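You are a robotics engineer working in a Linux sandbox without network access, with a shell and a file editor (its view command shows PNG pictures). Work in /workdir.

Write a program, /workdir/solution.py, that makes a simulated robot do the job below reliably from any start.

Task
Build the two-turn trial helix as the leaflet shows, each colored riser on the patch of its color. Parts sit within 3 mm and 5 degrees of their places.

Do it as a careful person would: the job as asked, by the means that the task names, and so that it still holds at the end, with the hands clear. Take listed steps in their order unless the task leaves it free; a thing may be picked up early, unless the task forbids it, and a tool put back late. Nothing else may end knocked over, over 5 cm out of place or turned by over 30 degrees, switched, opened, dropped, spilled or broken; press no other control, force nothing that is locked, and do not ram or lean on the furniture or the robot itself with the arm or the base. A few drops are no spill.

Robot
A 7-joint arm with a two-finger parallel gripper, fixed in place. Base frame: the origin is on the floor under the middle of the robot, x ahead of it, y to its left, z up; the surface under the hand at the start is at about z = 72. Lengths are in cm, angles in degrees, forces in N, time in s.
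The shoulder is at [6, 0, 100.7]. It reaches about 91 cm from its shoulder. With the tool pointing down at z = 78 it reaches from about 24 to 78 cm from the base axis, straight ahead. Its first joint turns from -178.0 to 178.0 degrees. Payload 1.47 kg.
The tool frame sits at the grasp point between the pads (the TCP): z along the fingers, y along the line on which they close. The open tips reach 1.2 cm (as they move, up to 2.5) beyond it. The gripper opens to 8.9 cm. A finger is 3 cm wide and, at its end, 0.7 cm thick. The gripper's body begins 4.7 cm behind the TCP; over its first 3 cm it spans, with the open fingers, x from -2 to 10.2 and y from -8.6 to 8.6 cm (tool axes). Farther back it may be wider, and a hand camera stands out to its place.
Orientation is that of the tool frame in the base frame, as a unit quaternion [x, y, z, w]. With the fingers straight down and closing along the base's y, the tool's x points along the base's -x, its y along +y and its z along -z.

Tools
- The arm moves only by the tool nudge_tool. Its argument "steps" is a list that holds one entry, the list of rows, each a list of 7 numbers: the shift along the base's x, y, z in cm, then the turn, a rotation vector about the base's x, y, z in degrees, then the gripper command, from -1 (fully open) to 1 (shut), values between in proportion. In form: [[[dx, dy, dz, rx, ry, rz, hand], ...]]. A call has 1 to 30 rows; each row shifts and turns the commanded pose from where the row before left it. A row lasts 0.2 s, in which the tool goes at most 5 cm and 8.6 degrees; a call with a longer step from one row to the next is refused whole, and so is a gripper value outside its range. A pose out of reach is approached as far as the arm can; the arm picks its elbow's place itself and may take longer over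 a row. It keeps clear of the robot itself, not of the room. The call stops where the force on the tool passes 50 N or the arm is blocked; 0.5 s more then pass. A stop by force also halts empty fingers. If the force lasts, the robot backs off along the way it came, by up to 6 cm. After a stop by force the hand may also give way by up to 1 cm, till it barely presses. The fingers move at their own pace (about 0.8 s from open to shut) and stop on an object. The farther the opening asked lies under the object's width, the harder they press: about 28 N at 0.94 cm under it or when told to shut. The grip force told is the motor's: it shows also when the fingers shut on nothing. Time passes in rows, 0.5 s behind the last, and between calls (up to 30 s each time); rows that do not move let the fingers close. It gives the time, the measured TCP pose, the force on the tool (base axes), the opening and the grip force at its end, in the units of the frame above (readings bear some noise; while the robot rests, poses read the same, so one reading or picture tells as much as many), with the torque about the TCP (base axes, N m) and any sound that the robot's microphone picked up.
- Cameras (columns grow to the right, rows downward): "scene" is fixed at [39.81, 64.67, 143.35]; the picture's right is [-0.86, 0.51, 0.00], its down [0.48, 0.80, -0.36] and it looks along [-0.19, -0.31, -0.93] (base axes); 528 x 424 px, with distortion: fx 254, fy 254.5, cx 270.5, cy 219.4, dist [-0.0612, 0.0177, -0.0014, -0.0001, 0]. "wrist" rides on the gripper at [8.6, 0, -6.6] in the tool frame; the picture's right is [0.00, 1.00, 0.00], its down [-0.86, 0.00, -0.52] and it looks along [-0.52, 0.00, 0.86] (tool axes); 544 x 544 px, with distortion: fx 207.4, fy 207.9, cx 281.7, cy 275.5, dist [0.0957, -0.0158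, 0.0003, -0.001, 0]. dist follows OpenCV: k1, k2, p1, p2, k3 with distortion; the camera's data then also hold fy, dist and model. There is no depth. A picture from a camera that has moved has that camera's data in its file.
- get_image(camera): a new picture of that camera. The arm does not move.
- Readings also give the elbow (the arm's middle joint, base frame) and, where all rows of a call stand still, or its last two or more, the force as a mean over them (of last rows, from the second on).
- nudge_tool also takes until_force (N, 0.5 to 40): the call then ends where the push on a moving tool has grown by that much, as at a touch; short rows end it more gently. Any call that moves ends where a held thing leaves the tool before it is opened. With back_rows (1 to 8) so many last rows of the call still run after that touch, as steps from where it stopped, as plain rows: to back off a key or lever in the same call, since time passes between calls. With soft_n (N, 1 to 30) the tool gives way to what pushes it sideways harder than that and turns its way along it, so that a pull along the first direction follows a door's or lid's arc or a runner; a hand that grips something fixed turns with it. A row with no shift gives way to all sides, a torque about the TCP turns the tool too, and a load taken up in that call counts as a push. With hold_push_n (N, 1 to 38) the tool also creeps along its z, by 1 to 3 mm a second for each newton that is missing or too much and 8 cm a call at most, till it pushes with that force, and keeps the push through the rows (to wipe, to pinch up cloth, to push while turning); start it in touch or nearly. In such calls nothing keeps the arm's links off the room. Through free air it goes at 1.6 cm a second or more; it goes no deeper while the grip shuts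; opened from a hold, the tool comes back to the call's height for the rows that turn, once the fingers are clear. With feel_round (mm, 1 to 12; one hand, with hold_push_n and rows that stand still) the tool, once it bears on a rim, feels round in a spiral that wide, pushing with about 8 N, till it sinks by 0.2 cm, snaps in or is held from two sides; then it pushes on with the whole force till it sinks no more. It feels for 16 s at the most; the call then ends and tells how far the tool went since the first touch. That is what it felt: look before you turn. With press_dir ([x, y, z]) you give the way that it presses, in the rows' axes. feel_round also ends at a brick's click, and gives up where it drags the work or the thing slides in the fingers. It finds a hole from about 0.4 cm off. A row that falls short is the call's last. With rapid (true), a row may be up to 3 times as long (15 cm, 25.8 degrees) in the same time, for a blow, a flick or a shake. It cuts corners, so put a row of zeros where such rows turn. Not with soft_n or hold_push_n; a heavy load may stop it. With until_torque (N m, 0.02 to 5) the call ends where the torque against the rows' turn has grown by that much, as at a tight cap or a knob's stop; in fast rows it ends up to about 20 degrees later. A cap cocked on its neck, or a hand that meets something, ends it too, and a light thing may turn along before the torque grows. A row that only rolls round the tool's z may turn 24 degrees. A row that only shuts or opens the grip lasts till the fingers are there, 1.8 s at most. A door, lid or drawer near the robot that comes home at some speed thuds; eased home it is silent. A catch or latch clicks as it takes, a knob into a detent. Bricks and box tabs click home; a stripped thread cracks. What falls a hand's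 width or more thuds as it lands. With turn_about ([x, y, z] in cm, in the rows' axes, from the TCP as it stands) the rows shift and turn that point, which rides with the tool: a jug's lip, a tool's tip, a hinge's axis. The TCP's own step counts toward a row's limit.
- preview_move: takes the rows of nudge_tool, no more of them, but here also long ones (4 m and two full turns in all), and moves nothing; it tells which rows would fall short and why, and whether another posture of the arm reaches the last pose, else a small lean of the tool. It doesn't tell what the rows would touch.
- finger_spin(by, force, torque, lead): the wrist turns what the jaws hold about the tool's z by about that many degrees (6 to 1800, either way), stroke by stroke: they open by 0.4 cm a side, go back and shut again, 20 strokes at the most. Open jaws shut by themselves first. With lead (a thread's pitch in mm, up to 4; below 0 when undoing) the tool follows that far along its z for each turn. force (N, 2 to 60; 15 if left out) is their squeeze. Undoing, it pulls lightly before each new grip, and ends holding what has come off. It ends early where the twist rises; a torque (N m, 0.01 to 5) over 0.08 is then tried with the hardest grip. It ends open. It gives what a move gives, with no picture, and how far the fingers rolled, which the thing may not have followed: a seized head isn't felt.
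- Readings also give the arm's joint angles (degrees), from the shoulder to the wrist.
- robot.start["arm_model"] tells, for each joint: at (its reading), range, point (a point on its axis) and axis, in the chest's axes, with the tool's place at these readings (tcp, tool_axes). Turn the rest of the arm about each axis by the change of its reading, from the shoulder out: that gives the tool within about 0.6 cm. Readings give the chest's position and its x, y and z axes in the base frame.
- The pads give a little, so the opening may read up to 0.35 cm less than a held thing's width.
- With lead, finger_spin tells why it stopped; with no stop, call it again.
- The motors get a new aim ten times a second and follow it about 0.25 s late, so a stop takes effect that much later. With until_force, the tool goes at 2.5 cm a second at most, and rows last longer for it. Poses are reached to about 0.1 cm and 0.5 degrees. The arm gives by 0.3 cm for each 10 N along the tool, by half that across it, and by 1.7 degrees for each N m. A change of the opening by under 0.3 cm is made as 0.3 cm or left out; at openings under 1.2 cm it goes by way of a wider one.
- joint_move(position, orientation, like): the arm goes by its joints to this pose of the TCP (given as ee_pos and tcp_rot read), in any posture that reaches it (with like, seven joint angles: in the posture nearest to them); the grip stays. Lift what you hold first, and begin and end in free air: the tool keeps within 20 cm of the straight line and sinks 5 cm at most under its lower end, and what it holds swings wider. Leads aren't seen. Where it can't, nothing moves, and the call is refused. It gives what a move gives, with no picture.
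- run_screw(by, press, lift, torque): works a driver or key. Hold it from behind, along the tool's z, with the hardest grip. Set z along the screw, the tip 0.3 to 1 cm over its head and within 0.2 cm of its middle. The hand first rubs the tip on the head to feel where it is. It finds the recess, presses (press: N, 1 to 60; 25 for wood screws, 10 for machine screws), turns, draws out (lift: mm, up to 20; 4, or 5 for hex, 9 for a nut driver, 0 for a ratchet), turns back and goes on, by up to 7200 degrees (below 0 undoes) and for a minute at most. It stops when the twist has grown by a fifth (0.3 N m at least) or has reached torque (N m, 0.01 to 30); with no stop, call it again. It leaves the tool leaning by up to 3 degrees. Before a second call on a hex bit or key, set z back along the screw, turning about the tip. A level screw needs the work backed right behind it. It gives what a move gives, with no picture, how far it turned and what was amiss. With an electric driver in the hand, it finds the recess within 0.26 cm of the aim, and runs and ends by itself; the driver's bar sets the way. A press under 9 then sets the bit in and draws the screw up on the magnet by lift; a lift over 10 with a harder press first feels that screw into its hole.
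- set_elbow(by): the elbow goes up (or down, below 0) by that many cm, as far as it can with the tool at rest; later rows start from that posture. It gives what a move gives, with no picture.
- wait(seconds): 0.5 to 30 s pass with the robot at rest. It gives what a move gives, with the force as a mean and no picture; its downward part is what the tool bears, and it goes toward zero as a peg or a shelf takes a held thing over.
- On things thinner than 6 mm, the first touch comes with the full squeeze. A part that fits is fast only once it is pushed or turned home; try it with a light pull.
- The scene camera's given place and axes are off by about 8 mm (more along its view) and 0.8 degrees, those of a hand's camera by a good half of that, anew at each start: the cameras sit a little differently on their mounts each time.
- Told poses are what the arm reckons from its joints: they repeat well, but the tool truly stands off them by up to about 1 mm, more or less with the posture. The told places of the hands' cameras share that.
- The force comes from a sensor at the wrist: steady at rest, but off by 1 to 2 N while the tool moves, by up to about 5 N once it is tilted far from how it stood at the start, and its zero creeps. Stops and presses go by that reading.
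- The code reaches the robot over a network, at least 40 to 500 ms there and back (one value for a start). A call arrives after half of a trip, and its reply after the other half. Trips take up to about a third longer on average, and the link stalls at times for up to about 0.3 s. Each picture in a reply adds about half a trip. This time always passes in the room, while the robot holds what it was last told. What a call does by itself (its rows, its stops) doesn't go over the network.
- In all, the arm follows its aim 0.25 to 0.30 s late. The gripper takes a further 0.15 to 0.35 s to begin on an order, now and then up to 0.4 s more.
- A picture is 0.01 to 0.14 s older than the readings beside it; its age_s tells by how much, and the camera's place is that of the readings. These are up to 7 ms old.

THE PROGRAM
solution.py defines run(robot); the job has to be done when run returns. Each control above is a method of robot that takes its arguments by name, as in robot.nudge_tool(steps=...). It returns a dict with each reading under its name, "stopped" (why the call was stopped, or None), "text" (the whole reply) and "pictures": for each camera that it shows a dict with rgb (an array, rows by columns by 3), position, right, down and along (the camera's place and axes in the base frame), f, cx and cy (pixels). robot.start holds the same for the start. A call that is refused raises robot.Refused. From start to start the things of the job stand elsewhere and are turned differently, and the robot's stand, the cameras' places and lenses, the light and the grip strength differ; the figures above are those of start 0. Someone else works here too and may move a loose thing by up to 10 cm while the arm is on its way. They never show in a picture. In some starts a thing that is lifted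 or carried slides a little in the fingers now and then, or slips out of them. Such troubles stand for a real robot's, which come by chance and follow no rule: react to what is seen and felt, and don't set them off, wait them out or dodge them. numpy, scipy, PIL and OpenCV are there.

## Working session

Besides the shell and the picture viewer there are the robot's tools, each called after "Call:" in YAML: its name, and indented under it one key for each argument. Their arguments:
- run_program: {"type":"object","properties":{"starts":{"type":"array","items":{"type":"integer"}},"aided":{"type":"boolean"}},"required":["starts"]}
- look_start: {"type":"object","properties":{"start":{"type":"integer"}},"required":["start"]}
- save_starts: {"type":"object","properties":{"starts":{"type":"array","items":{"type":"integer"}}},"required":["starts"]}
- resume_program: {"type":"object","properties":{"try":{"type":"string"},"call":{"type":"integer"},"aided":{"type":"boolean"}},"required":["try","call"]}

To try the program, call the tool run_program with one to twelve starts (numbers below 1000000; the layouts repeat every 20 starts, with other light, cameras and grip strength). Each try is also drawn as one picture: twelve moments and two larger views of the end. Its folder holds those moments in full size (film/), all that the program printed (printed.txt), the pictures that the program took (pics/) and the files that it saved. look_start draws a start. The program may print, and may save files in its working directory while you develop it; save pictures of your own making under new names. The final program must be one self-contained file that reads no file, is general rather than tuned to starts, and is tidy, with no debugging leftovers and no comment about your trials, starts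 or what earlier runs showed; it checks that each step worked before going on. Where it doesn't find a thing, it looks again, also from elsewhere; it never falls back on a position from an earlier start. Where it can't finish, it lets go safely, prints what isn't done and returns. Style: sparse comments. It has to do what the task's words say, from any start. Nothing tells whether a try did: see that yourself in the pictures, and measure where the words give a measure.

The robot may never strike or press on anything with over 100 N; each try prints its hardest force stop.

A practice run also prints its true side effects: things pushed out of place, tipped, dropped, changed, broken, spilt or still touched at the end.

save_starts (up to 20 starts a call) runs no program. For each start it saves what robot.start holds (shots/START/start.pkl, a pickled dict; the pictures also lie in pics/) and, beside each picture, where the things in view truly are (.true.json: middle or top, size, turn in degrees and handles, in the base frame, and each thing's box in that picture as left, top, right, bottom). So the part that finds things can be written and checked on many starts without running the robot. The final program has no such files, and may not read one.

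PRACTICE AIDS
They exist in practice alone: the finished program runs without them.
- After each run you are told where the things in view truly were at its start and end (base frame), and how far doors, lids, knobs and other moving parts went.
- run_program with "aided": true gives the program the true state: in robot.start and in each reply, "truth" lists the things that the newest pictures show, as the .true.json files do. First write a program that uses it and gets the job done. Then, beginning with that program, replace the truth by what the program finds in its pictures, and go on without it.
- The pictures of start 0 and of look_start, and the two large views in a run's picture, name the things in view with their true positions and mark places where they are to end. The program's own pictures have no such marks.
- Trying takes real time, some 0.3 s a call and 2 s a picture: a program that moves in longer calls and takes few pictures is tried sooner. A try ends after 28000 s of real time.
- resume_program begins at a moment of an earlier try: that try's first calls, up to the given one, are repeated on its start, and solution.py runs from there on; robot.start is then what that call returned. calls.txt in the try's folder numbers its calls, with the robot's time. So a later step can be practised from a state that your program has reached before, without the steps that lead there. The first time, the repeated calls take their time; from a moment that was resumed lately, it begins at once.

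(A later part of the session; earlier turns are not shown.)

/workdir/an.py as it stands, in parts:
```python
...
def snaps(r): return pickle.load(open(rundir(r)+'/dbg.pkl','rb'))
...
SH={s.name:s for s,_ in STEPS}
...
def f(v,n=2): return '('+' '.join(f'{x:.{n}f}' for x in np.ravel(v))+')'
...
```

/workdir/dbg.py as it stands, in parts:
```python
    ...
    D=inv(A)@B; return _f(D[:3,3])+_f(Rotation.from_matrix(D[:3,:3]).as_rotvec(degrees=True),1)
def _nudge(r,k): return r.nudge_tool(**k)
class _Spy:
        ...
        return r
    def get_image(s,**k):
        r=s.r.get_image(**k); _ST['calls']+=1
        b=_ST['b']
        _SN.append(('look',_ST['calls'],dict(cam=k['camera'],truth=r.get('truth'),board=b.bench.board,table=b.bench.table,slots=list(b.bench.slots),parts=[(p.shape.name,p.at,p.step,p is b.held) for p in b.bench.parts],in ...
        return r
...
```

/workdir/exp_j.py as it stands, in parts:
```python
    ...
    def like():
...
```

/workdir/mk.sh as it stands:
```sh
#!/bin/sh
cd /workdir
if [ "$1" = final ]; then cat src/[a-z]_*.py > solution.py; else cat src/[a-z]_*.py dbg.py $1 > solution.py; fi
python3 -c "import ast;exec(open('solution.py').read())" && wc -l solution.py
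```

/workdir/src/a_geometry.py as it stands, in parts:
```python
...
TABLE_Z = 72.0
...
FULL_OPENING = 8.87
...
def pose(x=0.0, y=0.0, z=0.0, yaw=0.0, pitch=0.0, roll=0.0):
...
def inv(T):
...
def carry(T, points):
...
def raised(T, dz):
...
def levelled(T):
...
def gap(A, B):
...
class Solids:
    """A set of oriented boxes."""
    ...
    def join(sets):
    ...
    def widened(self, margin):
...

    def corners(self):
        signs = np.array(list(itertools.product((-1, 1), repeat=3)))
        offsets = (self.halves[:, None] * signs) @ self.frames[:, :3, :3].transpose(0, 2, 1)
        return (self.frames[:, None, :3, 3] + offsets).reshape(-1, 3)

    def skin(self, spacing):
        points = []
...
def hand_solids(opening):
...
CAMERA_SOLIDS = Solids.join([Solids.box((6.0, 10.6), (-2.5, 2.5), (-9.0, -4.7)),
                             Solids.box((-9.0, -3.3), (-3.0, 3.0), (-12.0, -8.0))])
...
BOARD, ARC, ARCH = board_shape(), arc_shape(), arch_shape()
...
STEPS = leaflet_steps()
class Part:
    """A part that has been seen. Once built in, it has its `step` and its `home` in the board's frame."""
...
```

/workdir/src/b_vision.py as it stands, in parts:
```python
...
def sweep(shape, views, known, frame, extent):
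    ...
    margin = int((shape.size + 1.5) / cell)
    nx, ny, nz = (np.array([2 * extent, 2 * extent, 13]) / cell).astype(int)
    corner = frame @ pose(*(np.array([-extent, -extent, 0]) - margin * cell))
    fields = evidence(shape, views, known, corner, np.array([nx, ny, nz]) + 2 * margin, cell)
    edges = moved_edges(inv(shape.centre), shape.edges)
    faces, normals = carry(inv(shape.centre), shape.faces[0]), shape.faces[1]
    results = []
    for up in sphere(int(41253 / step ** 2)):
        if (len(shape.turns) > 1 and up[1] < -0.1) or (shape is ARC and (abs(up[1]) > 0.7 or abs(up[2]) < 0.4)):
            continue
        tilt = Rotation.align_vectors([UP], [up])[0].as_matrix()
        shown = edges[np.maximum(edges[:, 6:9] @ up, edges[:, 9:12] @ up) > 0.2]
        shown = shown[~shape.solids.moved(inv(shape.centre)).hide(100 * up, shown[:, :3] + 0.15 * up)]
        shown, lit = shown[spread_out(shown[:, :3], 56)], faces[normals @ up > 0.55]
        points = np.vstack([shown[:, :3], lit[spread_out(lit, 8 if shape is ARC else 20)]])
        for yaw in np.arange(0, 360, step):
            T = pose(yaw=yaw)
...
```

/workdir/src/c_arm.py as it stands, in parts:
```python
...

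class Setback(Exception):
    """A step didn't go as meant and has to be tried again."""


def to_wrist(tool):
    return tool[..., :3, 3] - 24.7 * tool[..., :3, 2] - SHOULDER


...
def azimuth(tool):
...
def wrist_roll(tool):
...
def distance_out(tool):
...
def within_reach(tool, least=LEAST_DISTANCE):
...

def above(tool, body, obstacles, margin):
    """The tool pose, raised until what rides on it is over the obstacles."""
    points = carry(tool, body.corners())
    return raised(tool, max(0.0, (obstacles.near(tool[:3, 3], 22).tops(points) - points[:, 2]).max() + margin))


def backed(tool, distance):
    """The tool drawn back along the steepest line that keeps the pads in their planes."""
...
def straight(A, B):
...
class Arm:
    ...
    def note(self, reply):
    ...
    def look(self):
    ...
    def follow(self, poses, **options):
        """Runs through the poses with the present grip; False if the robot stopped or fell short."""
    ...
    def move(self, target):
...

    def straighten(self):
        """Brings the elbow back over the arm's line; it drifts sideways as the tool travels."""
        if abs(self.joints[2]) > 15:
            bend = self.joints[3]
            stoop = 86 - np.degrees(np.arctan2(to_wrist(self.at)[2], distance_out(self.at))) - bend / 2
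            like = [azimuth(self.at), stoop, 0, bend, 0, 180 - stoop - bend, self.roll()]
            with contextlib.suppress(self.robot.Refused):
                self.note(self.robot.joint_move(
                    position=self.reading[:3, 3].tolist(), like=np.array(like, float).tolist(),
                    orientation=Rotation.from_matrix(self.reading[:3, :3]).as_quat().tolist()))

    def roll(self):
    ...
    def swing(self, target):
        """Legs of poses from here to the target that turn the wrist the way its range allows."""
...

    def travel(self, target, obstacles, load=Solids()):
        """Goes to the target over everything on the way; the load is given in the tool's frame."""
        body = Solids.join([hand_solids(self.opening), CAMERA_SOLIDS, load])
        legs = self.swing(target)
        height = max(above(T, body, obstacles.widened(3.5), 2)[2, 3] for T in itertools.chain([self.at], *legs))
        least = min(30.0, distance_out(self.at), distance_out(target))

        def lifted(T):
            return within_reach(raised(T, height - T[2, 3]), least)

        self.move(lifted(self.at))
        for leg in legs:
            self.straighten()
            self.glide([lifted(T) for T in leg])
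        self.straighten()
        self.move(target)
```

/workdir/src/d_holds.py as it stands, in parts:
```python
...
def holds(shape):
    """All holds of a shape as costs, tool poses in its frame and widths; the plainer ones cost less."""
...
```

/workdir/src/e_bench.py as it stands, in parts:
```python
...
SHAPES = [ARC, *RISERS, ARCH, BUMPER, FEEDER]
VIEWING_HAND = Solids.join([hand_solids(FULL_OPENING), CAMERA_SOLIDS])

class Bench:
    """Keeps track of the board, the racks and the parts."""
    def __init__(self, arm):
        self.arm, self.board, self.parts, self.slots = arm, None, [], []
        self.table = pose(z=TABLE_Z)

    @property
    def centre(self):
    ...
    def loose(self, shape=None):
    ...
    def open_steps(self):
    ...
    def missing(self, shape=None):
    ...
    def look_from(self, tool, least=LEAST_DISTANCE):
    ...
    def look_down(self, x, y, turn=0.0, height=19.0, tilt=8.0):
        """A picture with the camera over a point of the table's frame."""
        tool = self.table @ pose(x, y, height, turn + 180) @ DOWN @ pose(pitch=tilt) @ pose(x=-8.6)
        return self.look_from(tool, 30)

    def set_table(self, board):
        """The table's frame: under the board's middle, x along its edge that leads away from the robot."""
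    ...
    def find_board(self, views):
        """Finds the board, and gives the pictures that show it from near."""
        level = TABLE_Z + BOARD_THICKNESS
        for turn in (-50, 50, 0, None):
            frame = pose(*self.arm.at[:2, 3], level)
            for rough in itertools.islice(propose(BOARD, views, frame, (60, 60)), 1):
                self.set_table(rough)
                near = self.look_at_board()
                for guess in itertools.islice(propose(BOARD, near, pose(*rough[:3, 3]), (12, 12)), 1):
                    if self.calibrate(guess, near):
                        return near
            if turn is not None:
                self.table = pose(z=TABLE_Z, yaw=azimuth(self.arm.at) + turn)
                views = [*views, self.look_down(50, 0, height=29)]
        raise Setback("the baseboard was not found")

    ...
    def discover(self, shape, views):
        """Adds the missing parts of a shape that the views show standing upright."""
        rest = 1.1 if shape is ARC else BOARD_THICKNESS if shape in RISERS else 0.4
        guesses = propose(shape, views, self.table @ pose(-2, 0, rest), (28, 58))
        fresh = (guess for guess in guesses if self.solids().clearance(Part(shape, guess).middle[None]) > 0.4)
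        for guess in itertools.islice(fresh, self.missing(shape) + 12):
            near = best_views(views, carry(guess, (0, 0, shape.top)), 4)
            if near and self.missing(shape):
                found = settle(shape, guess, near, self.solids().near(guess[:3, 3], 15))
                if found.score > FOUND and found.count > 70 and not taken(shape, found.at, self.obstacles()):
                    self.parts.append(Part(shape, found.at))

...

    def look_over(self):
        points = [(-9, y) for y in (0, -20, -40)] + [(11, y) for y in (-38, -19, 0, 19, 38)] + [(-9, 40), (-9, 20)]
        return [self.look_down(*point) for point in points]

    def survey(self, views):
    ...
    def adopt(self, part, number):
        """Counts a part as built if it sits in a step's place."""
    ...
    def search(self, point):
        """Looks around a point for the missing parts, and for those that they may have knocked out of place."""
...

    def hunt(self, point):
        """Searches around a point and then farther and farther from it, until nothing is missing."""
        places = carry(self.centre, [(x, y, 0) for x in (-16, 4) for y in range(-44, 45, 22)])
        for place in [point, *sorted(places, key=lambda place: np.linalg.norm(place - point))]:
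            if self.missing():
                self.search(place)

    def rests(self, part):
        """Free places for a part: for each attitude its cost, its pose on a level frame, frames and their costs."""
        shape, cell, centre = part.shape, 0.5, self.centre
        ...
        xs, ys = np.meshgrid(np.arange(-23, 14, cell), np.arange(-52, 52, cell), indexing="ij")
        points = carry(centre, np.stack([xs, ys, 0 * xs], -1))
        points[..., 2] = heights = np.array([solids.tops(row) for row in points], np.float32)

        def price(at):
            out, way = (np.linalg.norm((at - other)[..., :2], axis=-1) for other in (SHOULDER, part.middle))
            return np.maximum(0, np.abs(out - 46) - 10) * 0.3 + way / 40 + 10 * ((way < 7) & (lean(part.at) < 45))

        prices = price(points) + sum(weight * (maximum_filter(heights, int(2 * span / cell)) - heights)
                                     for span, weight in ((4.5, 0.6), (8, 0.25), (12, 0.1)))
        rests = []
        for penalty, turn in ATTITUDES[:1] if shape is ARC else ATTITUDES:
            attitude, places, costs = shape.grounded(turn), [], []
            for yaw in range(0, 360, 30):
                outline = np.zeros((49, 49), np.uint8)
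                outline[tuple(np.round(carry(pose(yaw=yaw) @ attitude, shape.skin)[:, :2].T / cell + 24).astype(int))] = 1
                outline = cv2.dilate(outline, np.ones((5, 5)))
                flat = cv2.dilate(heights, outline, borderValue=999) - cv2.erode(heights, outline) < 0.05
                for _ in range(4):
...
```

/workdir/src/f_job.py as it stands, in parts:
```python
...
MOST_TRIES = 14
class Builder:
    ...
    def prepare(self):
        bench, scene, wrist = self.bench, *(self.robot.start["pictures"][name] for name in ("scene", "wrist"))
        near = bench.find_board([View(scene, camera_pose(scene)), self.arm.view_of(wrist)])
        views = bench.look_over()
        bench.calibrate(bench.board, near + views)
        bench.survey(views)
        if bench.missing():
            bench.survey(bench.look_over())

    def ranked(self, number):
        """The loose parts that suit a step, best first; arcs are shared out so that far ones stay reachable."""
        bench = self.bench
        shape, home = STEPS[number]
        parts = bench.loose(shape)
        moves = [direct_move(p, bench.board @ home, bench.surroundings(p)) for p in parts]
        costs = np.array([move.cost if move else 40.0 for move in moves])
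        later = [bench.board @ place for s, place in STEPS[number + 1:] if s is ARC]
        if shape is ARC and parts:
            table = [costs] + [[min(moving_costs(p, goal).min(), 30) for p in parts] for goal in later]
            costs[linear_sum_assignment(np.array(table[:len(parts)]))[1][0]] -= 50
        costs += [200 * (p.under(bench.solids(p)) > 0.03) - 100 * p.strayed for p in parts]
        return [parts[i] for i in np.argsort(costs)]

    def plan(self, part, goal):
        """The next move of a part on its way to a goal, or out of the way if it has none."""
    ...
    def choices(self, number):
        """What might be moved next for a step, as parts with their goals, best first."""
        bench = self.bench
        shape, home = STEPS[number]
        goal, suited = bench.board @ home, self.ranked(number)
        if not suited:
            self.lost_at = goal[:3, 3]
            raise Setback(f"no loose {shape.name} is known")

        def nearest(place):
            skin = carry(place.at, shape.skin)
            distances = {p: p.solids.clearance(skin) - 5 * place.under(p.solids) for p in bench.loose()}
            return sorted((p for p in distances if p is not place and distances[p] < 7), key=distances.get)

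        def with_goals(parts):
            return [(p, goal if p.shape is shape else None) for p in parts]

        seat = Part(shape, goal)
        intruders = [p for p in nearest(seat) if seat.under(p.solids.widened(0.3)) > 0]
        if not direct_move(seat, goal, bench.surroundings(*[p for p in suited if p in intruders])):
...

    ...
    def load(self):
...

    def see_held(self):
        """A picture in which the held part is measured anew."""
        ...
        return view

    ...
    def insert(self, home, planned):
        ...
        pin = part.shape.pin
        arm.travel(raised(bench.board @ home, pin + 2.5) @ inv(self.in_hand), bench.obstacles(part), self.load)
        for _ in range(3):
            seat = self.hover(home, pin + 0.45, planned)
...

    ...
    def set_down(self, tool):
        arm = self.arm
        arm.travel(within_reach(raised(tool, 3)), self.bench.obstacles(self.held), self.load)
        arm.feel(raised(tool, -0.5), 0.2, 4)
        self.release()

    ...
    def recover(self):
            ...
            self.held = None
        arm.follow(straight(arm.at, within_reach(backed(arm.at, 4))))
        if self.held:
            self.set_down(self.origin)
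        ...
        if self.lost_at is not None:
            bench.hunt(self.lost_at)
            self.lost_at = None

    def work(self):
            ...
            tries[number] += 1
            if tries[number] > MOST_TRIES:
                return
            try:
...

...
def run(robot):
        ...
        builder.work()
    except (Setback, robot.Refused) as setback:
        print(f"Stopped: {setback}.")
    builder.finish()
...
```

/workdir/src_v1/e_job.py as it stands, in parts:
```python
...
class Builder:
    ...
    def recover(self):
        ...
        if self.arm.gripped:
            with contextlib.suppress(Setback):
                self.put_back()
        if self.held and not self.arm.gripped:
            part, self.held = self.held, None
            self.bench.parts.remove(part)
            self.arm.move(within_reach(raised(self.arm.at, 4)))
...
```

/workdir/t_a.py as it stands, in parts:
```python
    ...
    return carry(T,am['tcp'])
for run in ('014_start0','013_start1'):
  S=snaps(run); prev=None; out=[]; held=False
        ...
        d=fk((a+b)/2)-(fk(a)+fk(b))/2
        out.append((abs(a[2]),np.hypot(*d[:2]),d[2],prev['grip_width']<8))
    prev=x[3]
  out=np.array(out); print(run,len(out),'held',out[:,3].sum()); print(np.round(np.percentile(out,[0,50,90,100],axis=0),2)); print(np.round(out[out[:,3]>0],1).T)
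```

```bash
cd /workdir && cat >> t_a.py <<'E'
E
python3 - <<'E'
s=open('/workdir/t_a.py').read()
s=s.replace("for run in ('014_start0','013_start1')","for run in ('014_start0','014_start3','014_start9','014_start14')")
s=s.replace("        out.append(","        if np.linalg.norm(d)>1: print(run,x[1],f(a,0),f(b,0),'like',f(x[2]['like'],0),f(d,1),prev['grip_width'],f(prev['ee_pos'],0),x[3]['time']-prev['time'])\n        out.append(")
s=s.replace("; print(np.round(np.percentile(out,[0,50,90,100],axis=0),2)); print(np.round(out[out[:,3]>0],1).T)","")
open('/workdir/t_a.py','w').write(s)
E
export OMP_NUM_THREADS=1 OPENBLAS_NUM_THREADS=1; python3 t_a.py | awk '{k=$1; c[k]++; if (c[k]<9 || /held/) print}' | cut -c1-200
```

```text
014_start0 606 (101 39 -29 88 -159 -59 79) (78 9 5 127 -1 44 -84) like (83 32 0 88 0 60 -84) (-2.4 20.7 9.3) 8.87 (12 46 85) 4.2999999999999545
014_start0 632 (47 55 -41 61 20 66 60) (29 49 -7 62 -10 65 73) like (25 45 0 61 0 73 71) (-0.4 -0.6 -1.4) 8.84 (72 24 89) 1.800000000000182
014_start0 61 held 6.0
014_start3 205 (66 -18 -55 147 -10 30 -26) (23 -10 -11 147 14 30 -44) like (9 -5 0 147 0 38 -35) (0.3 -0.2 1.1) 8.85 (47 11 89) 1.8000000000000114
014_start3 535 (51 56 23 58 -16 59 -62) (66 54 -5 59 11 58 -74) like (63 50 0 58 0 72 -70) (-0.3 -0.3 -1.0) 8.88 (37 66 85) 1.5
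014_start3 552 (90 27 -28 100 10 41 15) (57 25 10 100 -15 42 32) like (67 23 0 100 0 57 22) (-0.1 -0.4 -1.4) 8.88 (33 57 90) 1.699999999999818
014_start3 669 (62 27 41 105 -40 52 80) (102 21 -4 106 -16 44 65) like (100 22 0 105 0 54 56) (-0.2 -0.7 -1.9) 8.88 (1 59 89) 1.900000000000091
014_start3 732 (24 48 -33 70 40 60 -60) (4 43 -1 72 13 54 -48) like (3 41 0 70 0 69 -41) (-0.4 -0.5 -1.3) 8.88 (76 9 89) 1.6000000000001364
014_start3 796 (60 34 37 97 -29 60 -4) (91 28 0 98 -6 55 -18) like (91 29 0 97 0 54 -21) (-0.2 -0.6 -1.4) 8.88 (7 58 85) 1.7000000000000455
014_start3 811 (112 54 -31 66 20 68 150) (96 50 -3 66 -4 66 162) like (94 48 0 66 0 67 161) (0.3 -0.5 -0.9) 8.88 (3 67 83) 1.5
014_start3 1018 (-41 -49 81 147 27 32 52) (2 -12 34 146 -45 39 104) like (45 -3 0 147 0 35 78) (-1.3 1.8 3.9) 8.88 (44 18 91) 9.199999999999818
014_start3 399 held 9.0
014_start9 238 (12 33 -28 91 36 55 -78) (-17 30 8 93 13 49 -65) like (-11 29 0 91 0 60 -59) (-0.5 -0.2 -1.4) 8.9 (69 -7 89) 1.6000000000000227
014_start9 478 (8 32 -22 91 32 54 -76) (-17 30 8 93 12 49 -65) like (-11 29 0 91 0 60 -59) (-0.3 -0.1 -1.0) 8.9 (69 -7 89) 1.400000000000091
014_start9 986 (21 37 -41 90 44 60 -82) (-17 30 8 92 12 50 -64) like (-11 30 0 90 0 60 -59) (-1.1 -0.5 -2.7) 8.9 (69 -7 89) 1.8999999999996362
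014_start9 1237 (21 37 -41 91 44 59 -82) (-17 30 8 93 12 50 -64) like (-11 29 0 91 0 60 -59) (-1.0 -0.5 -2.7) 8.9 (69 -7 89) 1.800000000000182
014_start9 1492 (22 37 -42 90 46 60 -83) (-17 30 8 92 13 50 -65) like (-11 30 0 90 0 60 -59) (-1.1 -0.5 -2.9) 8.9 (69 -7 89) 1.900000000000091
014_start9 1743 (22 37 -41 90 44 59 -82) (-17 30 8 93 12 49 -64) like (-11 30 0 90 0 60 -59) (-1.1 -0.5 -2.8) 8.9 (69 -7 89) 1.7999999999997272
014_start9 1997 (22 37 -42 90 44 60 -83) (-17 30 8 92 12 50 -65) like (-11 30 0 90 0 60 -59) (-1.1 -0.5 -2.8) 8.9 (69 -7 89) 1.7999999999992724
014_start9 2253 (22 38 -42 90 46 60 -83) (-17 30 8 92 13 49 -65) like (-11 30 0 90 0 60 -59) (-1.1 -0.5 -2.9) 8.9 (69 -7 89) 2.0
014_start9 827 held 6.0
014_start14 420 (44 34 38 98 -14 62 -85) (70 28 6 98 5 60 -98) like (75 29 0 98 0 54 -95) (-0.2 -0.4 -1.1) 8.87 (18 54 85) 1.7999999999999545
014_start14 919 (4 33 -31 92 38 58 -86) (-27 30 8 94 13 51 -71) like (-21 29 0 92 0 59 -65) (-0.6 -0.1 -1.6) 8.83 (66 -17 88) 1.900000000000091
014_start14 985 (-9 -27 46 157 49 29 -47) (31 -20 3 160 13 19 -21) like (31 -12 0 157 0 36 -13) (0.2 -0.2 1.1) 8.83 (38 21 88) 2.0
014_start14 1532 (-1 31 -24 93 33 56 -83) (-27 29 9 94 13 51 -71) like (-21 29 0 93 0 59 -65) (-0.4 -0.0 -1.1) 8.87 (66 -17 89) 1.699999999999818
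014_start14 2206 (77 -23 -51 158 -41 14 19) (32 -17 6 160 23 11 -27) like (33 -11 0 158 0 33 -11) (0.4 0.4 1.7) 8.87 (39 24 89) 2.300000000000182
014_start14 2210 (2 32 -27 92 35 56 -84) (-27 29 8 94 14 51 -71) like (-21 29 0 92 0 59 -65) (-0.5 -0.1 -1.3) 8.87 (66 -17 89) 1.800000000000182
014_start14 2250 (-26 -11 42 147 52 24 -71) (37 -9 -22 150 32 17 -57) like (9 -3 0 147 0 36 -35) (0.2 -0.1 1.1) 8.87 (49 13 89) 2.2999999999992724
014_start14 2475 (9 35 -37 92 42 59 -88) (-27 29 8 94 14 50 -72) like (-21 29 0 92 0 59 -65) (-0.9 -0.2 -2.2) 8.87 (66 -17 89) 2.0999999999994543
014_start14 784 held 13.0
```

```bash
cd /workdir && grep -n "RECOGNISE.*arc" runs/014_start*/dbg.txt | grep -v arch | awk '{split($0,a," arc "); split(a[2],b,"/"); if (b[1]>0.5) print}' | cut -c1-150 | head -30; cat sv.py; ls runs/014_start3 | head
```

```text
runs/014_start0/dbg.txt:167:[423   803s]   RECOGNISE roadbed arc 0.81/1092 (-3.3 -30.5 2.3) up (0.00 0.00 1.00)
runs/014_start14/dbg.txt:99:[304   615s]   RECOGNISE roadbed arc 0.68/1081 (5.3 22.0 1.9) up (-0.08 -0.01 1.00)
runs/014_start14/dbg.txt:122:[369   785s]   RECOGNISE roadbed arc 0.74/1092 (-5.4 -21.9 3.6) up (-0.09 -0.02 1.00)
runs/014_start14/dbg.txt:408:[1769  4068s]   RECOGNISE roadbed arc 0.72/1092 (-4.6 -28.9 2.5) up (0.02 -0.02 1.00)
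runs/014_start3/dbg.txt:38:[227   504s]   RECOGNISE roadbed arc 0.61/1016 (-3.7 -31.5 2.3) up (0.01 0.00 1.00)
runs/014_start3/dbg.txt:145:[507  1063s]   RECOGNISE roadbed arc 0.60/792 (2.6 -31.1 2.4) up (0.08 0.00 -1.00)
runs/014_start3/dbg.txt:168:[569  1194s]   RECOGNISE roadbed arc 0.56/1092 (15.0 25.2 1.9) up (0.00 0.03 1.00)
runs/014_start3/dbg.txt:171:[587  1244s]   RECOGNISE roadbed arc 0.53/1092 (14.9 25.2 1.9) up (-0.01 0.04 1.00)
runs/014_start3/dbg.txt:182:[665  1455s]   RECOGNISE roadbed arc 0.55/91 (-13.4 -0.1 3.1) up (-0.83 0.07 0.55)
runs/014_start3/dbg.txt:227:[912  2096s]   RECOGNISE roadbed arc 0.59/1092 (14.9 25.2 1.9) up (0.01 0.03 1.00)
runs/014_start9/dbg.txt:35:[208   430s]   RECOGNISE roadbed arc 0.58/891 (-0.9 -31.0 2.4) up (0.03 0.00 1.00)
runs/014_start9/dbg.txt:46:[258   547s]   RECOGNISE roadbed arc 0.56/1031 (-1.1 -30.8 2.2) up (0.00 0.01 1.00)
runs/014_start9/dbg.txt:50:[279   602s]   RECOGNISE roadbed arc 0.52/1089 (9.3 29.1 2.2) up (0.00 -0.00 1.00)
runs/014_start9/dbg.txt:54:[298   654s]   RECOGNISE roadbed arc 0.68/1067 (-1.1 -31.0 2.2) up (0.01 0.00 1.00)
runs/014_start9/dbg.txt:59:[320   712s]   RECOGNISE roadbed arc 0.58/1005 (3.5 29.4 2.2) up (-0.01 -0.00 1.00)
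runs/014_start9/dbg.txt:63:[320   712s]   RECOGNISE roadbed arc 0.58/1005 (3.5 29.4 2.2) up (-0.01 -0.00 1.00)
runs/014_start9/dbg.txt:67:[338   761s]   RECOGNISE roadbed arc 0.63/1085 (9.5 28.9 2.1) up (-0.01 -0.01 1.00)
runs/014_start9/dbg.txt:68:[338   761s]   RECOGNISE roadbed arc 0.63/902 (21.8 28.3 2.1) up (0.01 -0.01 1.00)
runs/014_start9/dbg.txt:475:[3252  6503s]   RECOGNISE roadbed arc 0.55/1012 (-0.9 -29.9 2.3) up (-0.03 0.00 1.00)
runs/014_start9/dbg.txt:477:[3273  6549s]   RECOGNISE roadbed arc 0.56/911 (-0.7 -30.1 2.4) up (-0.01 0.00 1.00)
runs/014_start9/dbg.txt:479:[3291  6594s]   RECOGNISE roadbed arc 0.68/1042 (-0.9 -30.1 2.2) up (-0.01 0.01 1.00)
# sv.py run calls... : sheet of looks with model overlay
from an import *
r=sys.argv[1]; S=snaps(r); ims=[]
for c in sys.argv[2:]:
    over=c.endswith('o'); c=int(c.rstrip('o')); v,s=viewat(r,c,S)
    items=[(SH[n],(v.tool@s['in_hand'] if h else at)) for n,at,home,h in s['parts']] if over else []
    im=draw(v,items,s=2); cv2.putText(im,str(c),(10,50),0,1.6,(255,255,0),3); ims.append(im)
sheet(ims,'v/sv.png',min(3,len(ims)),min(800,1650//min(3,len(ims))))
calls.txt
dbg.pkl
dbg.txt
film
film.png
pics
printed.txt
solution.py
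```

```bash
cd /workdir && export OMP_NUM_THREADS=1 OPENBLAS_NUM_THREADS=1; python3 - <<'E'
from an import *
S=snaps('014_start3'); print([x[1] for x in S if x[0]=='look' and 485<x[1]<515])
E
sed -n 140,150p runs/014_start3/dbg.txt | cut -c1-160
```

```text
[492, 495, 498, 501, 504, 507, 511, 514]
[480  1025s]   hold roadbe 1.4 (-0.1 -0.0 0.4) leans 1 0 w 4.1 
[485  1035s]   picked w 4.05
[487  1035s] DROP 5 roadbed arc
[488  1040s] !!! insert the part has slipped out of the fingers
[489  1041s]   search (3.8 -31.2 13.3)
[507  1063s]   RECOGNISE roadbed arc 0.60/792 (2.6 -31.1 2.4) up (0.08 0.00 -1.00)
[507  1063s] === step 5 roadbed arc
[514  1104s]   inspect 0.72 (-0.16 -0.13 0.19)(-0.2 0.2 -0.1) lean 0.8 at (10.1 29.6 1.2)
[514  1104s]   hold roadbe 3.4 (-0.1 -0.0 1.0) leans 1 0 w 4.1 
[519  1114s]   picked w 4.05
[524  1122s]   in hand 0.88/146 (-0.03 0.03 -0.04)(-0.6 -0.1 -0.5)
```

```bash
cd /workdir && export OMP_NUM_THREADS=1 OPENBLAS_NUM_THREADS=1; python3 sv.py 014_start3 492 498 504
```

```text
(no output)
```

View /workdir/v/sv.png

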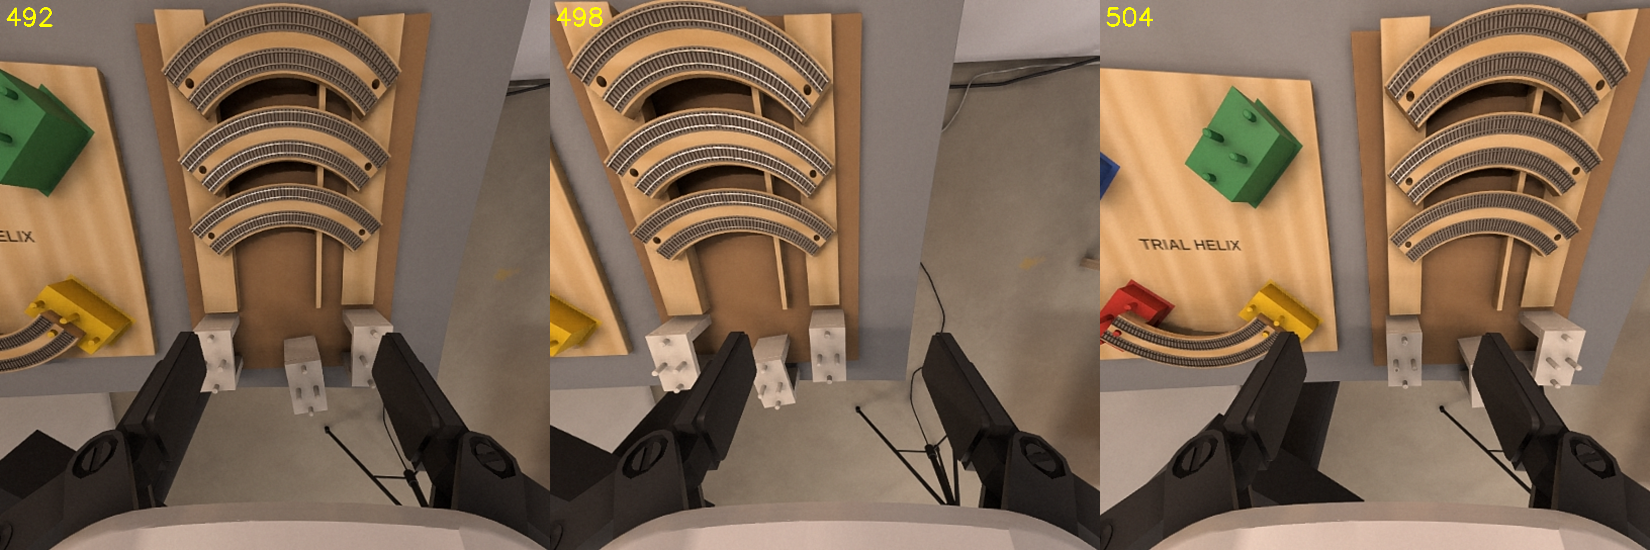

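```bash
cd /workdir && cp -r src src_v2 && python3 - <<'E'
def sub(path,*pairs):
    s=open(path).read()
    for a,b in pairs:
        assert s.count(a)==1,(path,a,s.count(a))
        s=s.replace(a,b)
    open(path,'w').write(s)
sub('src/c_arm.py',
('''def above(tool, body, obstacles, margin):
    """The tool pose, raised until what rides on it is over the obstacles."""
    points = carry(tool, body.corners())
''','''def above(tool, body, obstacles, margin):
    """The tool pose, raised until the points that ride on it are over the obstacles."""
    points = carry(tool, body)
'''),
('''            like = [azimuth(self.at), stoop, 0, bend, 0, 180 - stoop - bend, self.roll()]
            with contextlib.suppress(self.robot.Refused):
                self.note(self.robot.joint_move(
                    position=self.reading[:3, 3].tolist(), like=np.array(like, float).tolist(),
''','''            like = np.array([azimuth(self.at), stoop, 0, bend, 0, 180 - stoop - bend, self.roll()])
            sag = (np.abs(like - self.joints).max() / 24) ** 2
            if sag > 1.2:
                self.follow(straight(self.at, within_reach(raised(self.at, min(sag, 8)))))
            with contextlib.suppress(self.robot.Refused):
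                self.note(self.robot.joint_move(
                    position=self.reading[:3, 3].tolist(), like=like.tolist(),
'''),
('''        """Goes to the target over everything on the way; the load is given in the tool's frame."""
        body = Solids.join([hand_solids(self.opening), CAMERA_SOLIDS, load])
        legs = self.swing(target)
        height = max(above(T, body, obstacles.widened(3.5), 2)[2, 3] for T in itertools.chain([self.at], *legs))
        least = min(30.0, distance_out(self.at), distance_out(target))

        def lifted(T):
            return within_reach(raised(T, height - T[2, 3]), least)
''','''        """Goes to the target over everything on the way. A load, given in the tool's frame, is kept low."""
        body = Solids.join([hand_solids(self.opening), CAMERA_SOLIDS, load]).skin(2.0)
        least = min(30.0, distance_out(self.at), distance_out(target))
        legs = [[within_reach(T, least) for T in leg] for leg in self.swing(target)]
        path = [self.at, *itertools.chain(*legs)]
        steps = [np.linalg.norm(carry(A, body) - carry(B, body), axis=1).max() for A, B in itertools.pairwise(path)]
        slope, margins = 0.0, np.full(len(path), 3.5)
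        if len(load.frames):
            slope, margins = 0.6, np.minimum(margins, 0.6 + np.maximum([0, *steps], [*steps, 0]))
        clear = np.array([above(T, body, obstacles.widened(m), 2)[:3, 3] for T, m in zip(path, margins)])

        def lifted(T):
            height = (clear[:, 2] - slope * np.maximum(0, np.linalg.norm(clear[:, :2] - T[:2, 3], axis=1) - 1)).max()
            return within_reach(raised(T, height - T[2, 3]), least)
'''))
sub('src/a_geometry.py',
('''    def corners(self):
        signs = np.array(list(itertools.product((-1, 1), repeat=3)))
        offsets = (self.halves[:, None] * signs) @ self.frames[:, :3, :3].transpose(0, 2, 1)
        return (self.frames[:, None, :3, 3] + offsets).reshape(-1, 3)

''',''))
sub('src/b_vision.py',
("(shape is ARC and (abs(up[1]) > 0.7 or abs(up[2]) < 0.4))","(shape is ARC and (abs(up[1]) > 0.7 or up[2] < 0.4))"))
sub('src/e_bench.py',
("VIEWING_HAND = Solids.join([hand_solids(FULL_OPENING), CAMERA_SOLIDS])","VIEWING_HAND = Solids.join([hand_solids(FULL_OPENING), CAMERA_SOLIDS]).skin(2.0)"),
("self.missing(shape) + 12):","self.missing(shape) + 18):"),
('''    def look_over(self):
        points = [(-9, y) for y in (0, -20, -40)] + [(11, y) for y in (-38, -19, 0, 19, 38)] + [(-9, 40), (-9, 20)]
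        return [self.look_down(*point) for point in points]
''','''    def look_over(self, ahead=0, spacing=20):
        points = [(-9, 0), (-9, -1), (-9, -2), *[(11, k) for k in range(-2, 3)], (-9, 2), (-9, 1)]
        return [self.look_down(x + ahead, k * spacing, tilt=14 + 0.7 * x) for x, k in points]
'''),
('''    def hunt(self, point):
        """Searches around a point and then farther and farther from it, until nothing is missing."""
        places = carry(self.centre, [(x, y, 0) for x in (-16, 4) for y in range(-44, 45, 22)])
        for place in [point, *sorted(places, key=lambda place: np.linalg.norm(place - point))]:
            if self.missing():
                self.search(place)
''','''    def hunt(self, point):
        """Searches around a point and then farther and farther from it, until nothing is missing."""
        rows, spacing = ((-12, 10), 15) if self.vain_hunts else ((-16, 4), 22)
        places = carry(self.centre, [(x, y, 0) for x in rows for y in range(-44, 47, spacing)])
        for place in [point, *sorted(places, key=lambda place: np.linalg.norm(place - point))]:
            if self.missing():
                self.search(place)
        self.vain_hunts += self.missing() > 0
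'''),
('''        self.table = pose(z=TABLE_Z)

    @property''','''        self.table, self.vain_hunts = pose(z=TABLE_Z), 0

    @property'''),
('''        prices = price(points) + sum(weight * (maximum_filter(heights, int(2 * span / cell)) - heights)
                                     for span, weight in ((4.5, 0.6), (8, 0.25), (12, 0.1)))
''','''        prices = price(points) + 0.25 * np.maximum(0, -14 - xs)
        for span, weight in ((4.5, 0.6), (8, 0.25), (12, 0.1)):
            prices += weight * (maximum_filter(heights, int(2 * span / cell)) - heights)
'''))
sub('src/f_job.py',
('''            bench.survey(bench.look_over())
''','''            bench.survey(bench.look_over(-5, 16))
        bench.hunt(bench.board[:3, 3])
'''),
('''    def see_held(self):''','''    def bring(self, tool):
        """Carries the held part to a pose of the tool, first away from the table's edge."""
        arm, centre, obstacles = self.arm, self.bench.centre, self.bench.obstacles(self.held)
        inward = -10 - (inv(centre) @ arm.at)[0, 3]
        if inward > 3 and gap(arm.at, tool) > 20:
            arm.travel(within_reach(pose(*inward * centre[:3, 0]) @ arm.at), obstacles, self.load, descend=False)
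        arm.travel(tool, obstacles, self.load)

    def see_held(self):'''),
("        arm.travel(raised(bench.board @ home, pin + 2.5) @ inv(self.in_hand), bench.obstacles(part), self.load)\n","        self.bring(raised(bench.board @ home, pin + 2.5) @ inv(self.in_hand))\n"),
("        arm.travel(within_reach(raised(tool, 3)), self.bench.obstacles(self.held), self.load)\n","        self.bring(within_reach(raised(tool, 3)))\n"),
("            if tries[number] > MOST_TRIES:\n","            if tries[number] > MOST_TRIES or bench.vain_hunts > 1:\n"))
sub('src/c_arm.py',
("    def travel(self, target, obstacles, load=Solids()):","    def travel(self, target, obstacles, load=Solids(), descend=True):"),
('''        self.straighten()
        self.move(target)''','''        if descend:
            self.straighten()
            self.move(target)'''))
sub('dbg.py',
("def _nudge(r,k): return","class _Timeout(Exception): pass\n_LIMIT=[2700]\ndef _nudge(r,k): return"),
("    def get_image(s,**k):\n","    def get_image(s,**k):\n        if _tm.time()-_ST['t0']>_LIMIT[0]: raise _Timeout()\n"))
E
grep -n "corners()" src/*.py *.py | grep -v solution; cat t_plan.py | head -40
```

```text
from an import *
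cals=pickle.load(open('cals.pkl','rb'))
for n in map(int,sys.argv[1:]):
    b=Bench(None); cal,B=cals[n]; b.board=levelled(B); b.set_table(b.board); t0=time.time()
    if os.path.exists(f'v/det{n}.pkl'):
        P,b.slots=pickle.load(open(f'v/det{n}.pkl','rb')); b.parts=[Part(SH[a],T) for a,T in P]
    else:
        it=iter([mkview(p,cal) for p in survey(n)]); b.look_down=lambda *a:next(it); b.survey()
        pickle.dump(([(p.shape.name,p.at) for p in b.parts],b.slots),open(f'v/det{n}.pkl','wb'))
    t1=time.time()
    J=Builder.__new__(Builder); J.bench=b; txt=[]
    miss=[s.name for s in SHAPES if b.missing(s)]
    for k,(shape,home) in enumerate(STEPS):
        if not b.loose(shape): txt.append('--'); continue
        for _ in range(3):
            for p,goal in J.choices(k):
                m=J.plan(p,goal)
                if m: break
            if not m: txt.append('XXX'); break
            txt.append(p.shape.name[:2]+'%.1f'%m.cost+('P' if m.rest is not None else ''))
            if m.rest is None: p.at=m.target; assert b.adopt(p,k); break
            p.at,p.strayed=m.rest,goal is not None
    print(n,miss,len(b.slots),round(t1-t0),round(time.time()-t1),' '.join(txt),flush=True)
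```

```bash
cd /workdir && cat > ed.py <<'E'
def sub(path,*pairs):
    s=open('/workdir/'+path).read()
    for a,b in pairs:
        assert s.count(a)==1,(path,a,s.count(a))
        s=s.replace(a,b)
    open('/workdir/'+path,'w').write(s)
E
python3 - <<'E'
from ed import sub
sub('src/e_bench.py',
('''    def hunt(self, point):
        """Searches around a point and then farther and farther from it, until nothing is missing."""
        rows, spacing = ((-12, 10), 15) if self.vain_hunts else ((-16, 4), 22)
        places = carry(self.centre, [(x, y, 0) for x in rows for y in range(-44, 47, spacing)])
        for place in [point, *sorted(places, key=lambda place: np.linalg.norm(place - point))]:
            if self.missing():
                self.search(place)
        self.vain_hunts += self.missing() > 0
''','''    def hunt(self, point, wanted, rows=(-16, 4), spacing=22):
        """Searches around a point and then farther and farther from it, as long as wanted() holds."""
        places = carry(self.centre, [(x, y, 0) for x in rows for y in range(-44, 47, spacing)])
        for place in [point, *sorted(places, key=lambda place: np.linalg.norm(place - point))]:
            if wanted():
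                self.search(place)
        self.not_found = self.missing()
'''),
("self.table, self.vain_hunts = pose(z=TABLE_Z), 0","self.table, self.not_found = pose(z=TABLE_Z), 0"),
('''        return self.look_from(tool, 30)
''','''        with contextlib.suppress(Setback):
            return self.look_from(tool, 30)
        self.arm.back_off()
        return self.arm.look()
'''))
sub('src/c_arm.py',
('''class Setback(Exception):
    """A step didn't go as meant and has to be tried again."""
''','''class Setback(Exception):
    """A step didn't go as meant and has to be tried again."""


class Impasse(Exception):
    """The job can't be finished."""
'''),
('''    def straighten(self):''','''    def back_off(self):
        self.follow(straight(self.at, within_reach(backed(self.at, 4))))

    def straighten(self):'''))
sub('src/e_bench.py',('raise Setback("the baseboard was not found")','raise Impasse("the baseboard was not found")'))
sub('src/f_job.py',
("        bench.hunt(bench.board[:3, 3])\n","        bench.hunt(bench.board[:3, 3], bench.missing)\n"),
('''        goal, suited = bench.board @ home, self.ranked(number)
        if not suited:
            self.lost_at = goal[:3, 3]
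            raise Setback(f"no loose {shape.name} is known")
''','''        goal, suited = bench.board @ home, self.ranked(number)
'''),
('''        bench = self.bench
        for part, goal in self.choices(number):
''','''        bench, shape = self.bench, STEPS[number][0]
        if not bench.loose(shape):
            bench.hunt(bench.board[:3, 3], lambda: bench.missing(shape) and not bench.loose(shape), (-12, 10), 15)
            if number not in bench.open_steps():
                return
            if not bench.loose(shape):
                raise Impasse(f"no loose {shape.name} was found")
        for part, goal in self.choices(number):
'''),
("        arm.follow(straight(arm.at, within_reach(backed(arm.at, 4))))\n","        arm.back_off()\n"),
("            bench.hunt(self.lost_at)\n","            bench.hunt(self.lost_at, lambda: bench.missing() > bench.not_found)\n"),
('''            if tries[number] > MOST_TRIES or bench.vain_hunts > 1:
                return
''','''            if tries[number] > MOST_TRIES:
                raise Impasse("one step has failed too often")
'''),
("    except (Setback, robot.Refused) as setback:\n        print(f\"Stopped: {setback}.\")","    except (Impasse, Setback, robot.Refused) as reason:\n        print(f\"Stopped: {reason}.\")"))
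E
cat > survey_only.py <<'E'

Builder.work=lambda s:None
_LIMIT[0]=900
E
./mk.sh survey_only.py
```

```text
1884 solution.py
```

```bash
cd /workdir && cat > t_a.py <<'E'
from an import *
class FakeArm(Arm):
    def __init__(s): s.opening=4; s.joints=[0]*7; s.log=[]
    def follow(s,poses,**k): s.log.append(poses); s.at=poses[-1]; s.joints[6]=wrist_roll(s.at); return True
n=3
cals=pickle.load(open('cals.pkl','rb'))
arm=FakeArm(); b=Bench(arm); cal,B=cals[n]; b.board=levelled(B); b.set_table(b.board)
P,b.slots=pickle.load(open(f'v/det{n}.pkl','rb')); b.parts=[Part(SH[a],T) for a,T in P]
J=Builder.__new__(Builder); J.bench=b; J.arm=arm
for k,(shape,home) in enumerate(STEPS[:11]):
    for p,goal in J.choices(k):
        m=J.plan(p,goal)
        if m: break
    J.held=p; J.in_hand=inv(m.tool); arm.at=raised(p.at@m.tool,2.5); arm.opening=m.width; arm.joints[6]=wrist_roll(arm.at); arm.log=[]
    t0=time.time(); J.bring(raised(m.target,shape.pin+2.5)@m.tool)
    if k in (1,4,7,8,10):
        print(k,shape.name,'%.1fs'%(time.time()-t0))
        for l in arm.log: print('   ',' '.join(f(carry(inv(b.centre),(T@J.in_hand)[:3,3]),1) for T in l[1::2]+l[-1:]))
    p.at=m.target; b.adopt(p,k)
E
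export OMP_NUM_THREADS=1 OPENBLAS_NUM_THREADS=1; python3 t_a.py
```

```text
1 yellow riser 0.0s
    (-18.5 -0.1 3.6) (-18.5 -0.1 3.6)
    (-18.2 -1.0 4.2) (-17.4 -3.0 5.4) (-16.5 -5.5 6.9) (-15.7 -7.7 7.6) (-15.4 -8.6 7.6) (-15.4 -8.6 7.6)
    (-15.4 -8.6 5.1) (-15.4 -8.6 4.2)
4 roadbed arc 0.2s
    (-2.9 29.9 4.7) (-2.9 29.9 4.7)
    (-3.1 29.6 4.7) (-3.5 28.7 4.7) (-4.2 27.4 4.6) (-5.1 25.6 4.6) (-6.2 23.6 5.5) (-7.5 21.3 7.1) (-8.8 18.8 7.8) (-10.2 16.1 7.8) (-11.7 13.5 7.6) (-13.1 10.9 7.9) (-14.4 8.4 7.3) (-15.7 6.1 6.3) (-16.8 4.0 5.9) (-17.7 2.3 6.1) (-18.4 1.0 6.2) (-18.8 0.2 6.2) (-19.0 -0.1 6.2) (-19.0 -0.1 6.2)
7 feeder terminal 0.0s
    (-16.7 43.5 6.3) (-16.7 43.5 7.4)
    (-16.4 42.1 7.8) (-15.7 38.7 7.4) (-14.8 35.0 5.6) (-14.1 32.4 4.5) (-14.0 32.0 4.5)
8 arch riser 0.1s
    (-19.5 -23.3 5.5) (-19.5 -23.3 5.5)
    (-16.1 -23.3 5.5) (-11.0 -23.3 5.5) (-10.0 -23.3 5.5)
    (-10.4 -21.0 6.2) (-11.4 -15.1 7.2) (-12.8 -7.5 7.1) (-14.1 0.1 6.4) (-15.1 6.0 5.9) (-15.6 8.4 5.7) (-15.6 8.4 5.7)
    (-15.6 8.4 5.6) (-15.6 8.4 5.6)
10 arch riser 0.1s
    (-18.8 -40.4 6.0) (-18.8 -40.4 7.0)
    (-14.4 -40.4 6.0) (-10.0 -40.4 3.8) (-10.0 -40.4 3.8)
    (-10.0 -40.4 4.1) (-10.0 -40.4 4.1)
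    (-10.4 -38.0 4.1) (-11.4 -32.2 4.6) (-12.7 -24.5 5.3) (-14.0 -16.8 7.1) (-15.0 -11.0 6.9) (-15.4 -8.6 6.8) (-15.4 -8.6 6.8)
    (-15.4 -8.6 6.7) (-15.4 -8.6 6.7)
```

```bash
cd /workdir && ./mk.sh
```

```text
1881 solution.py
```

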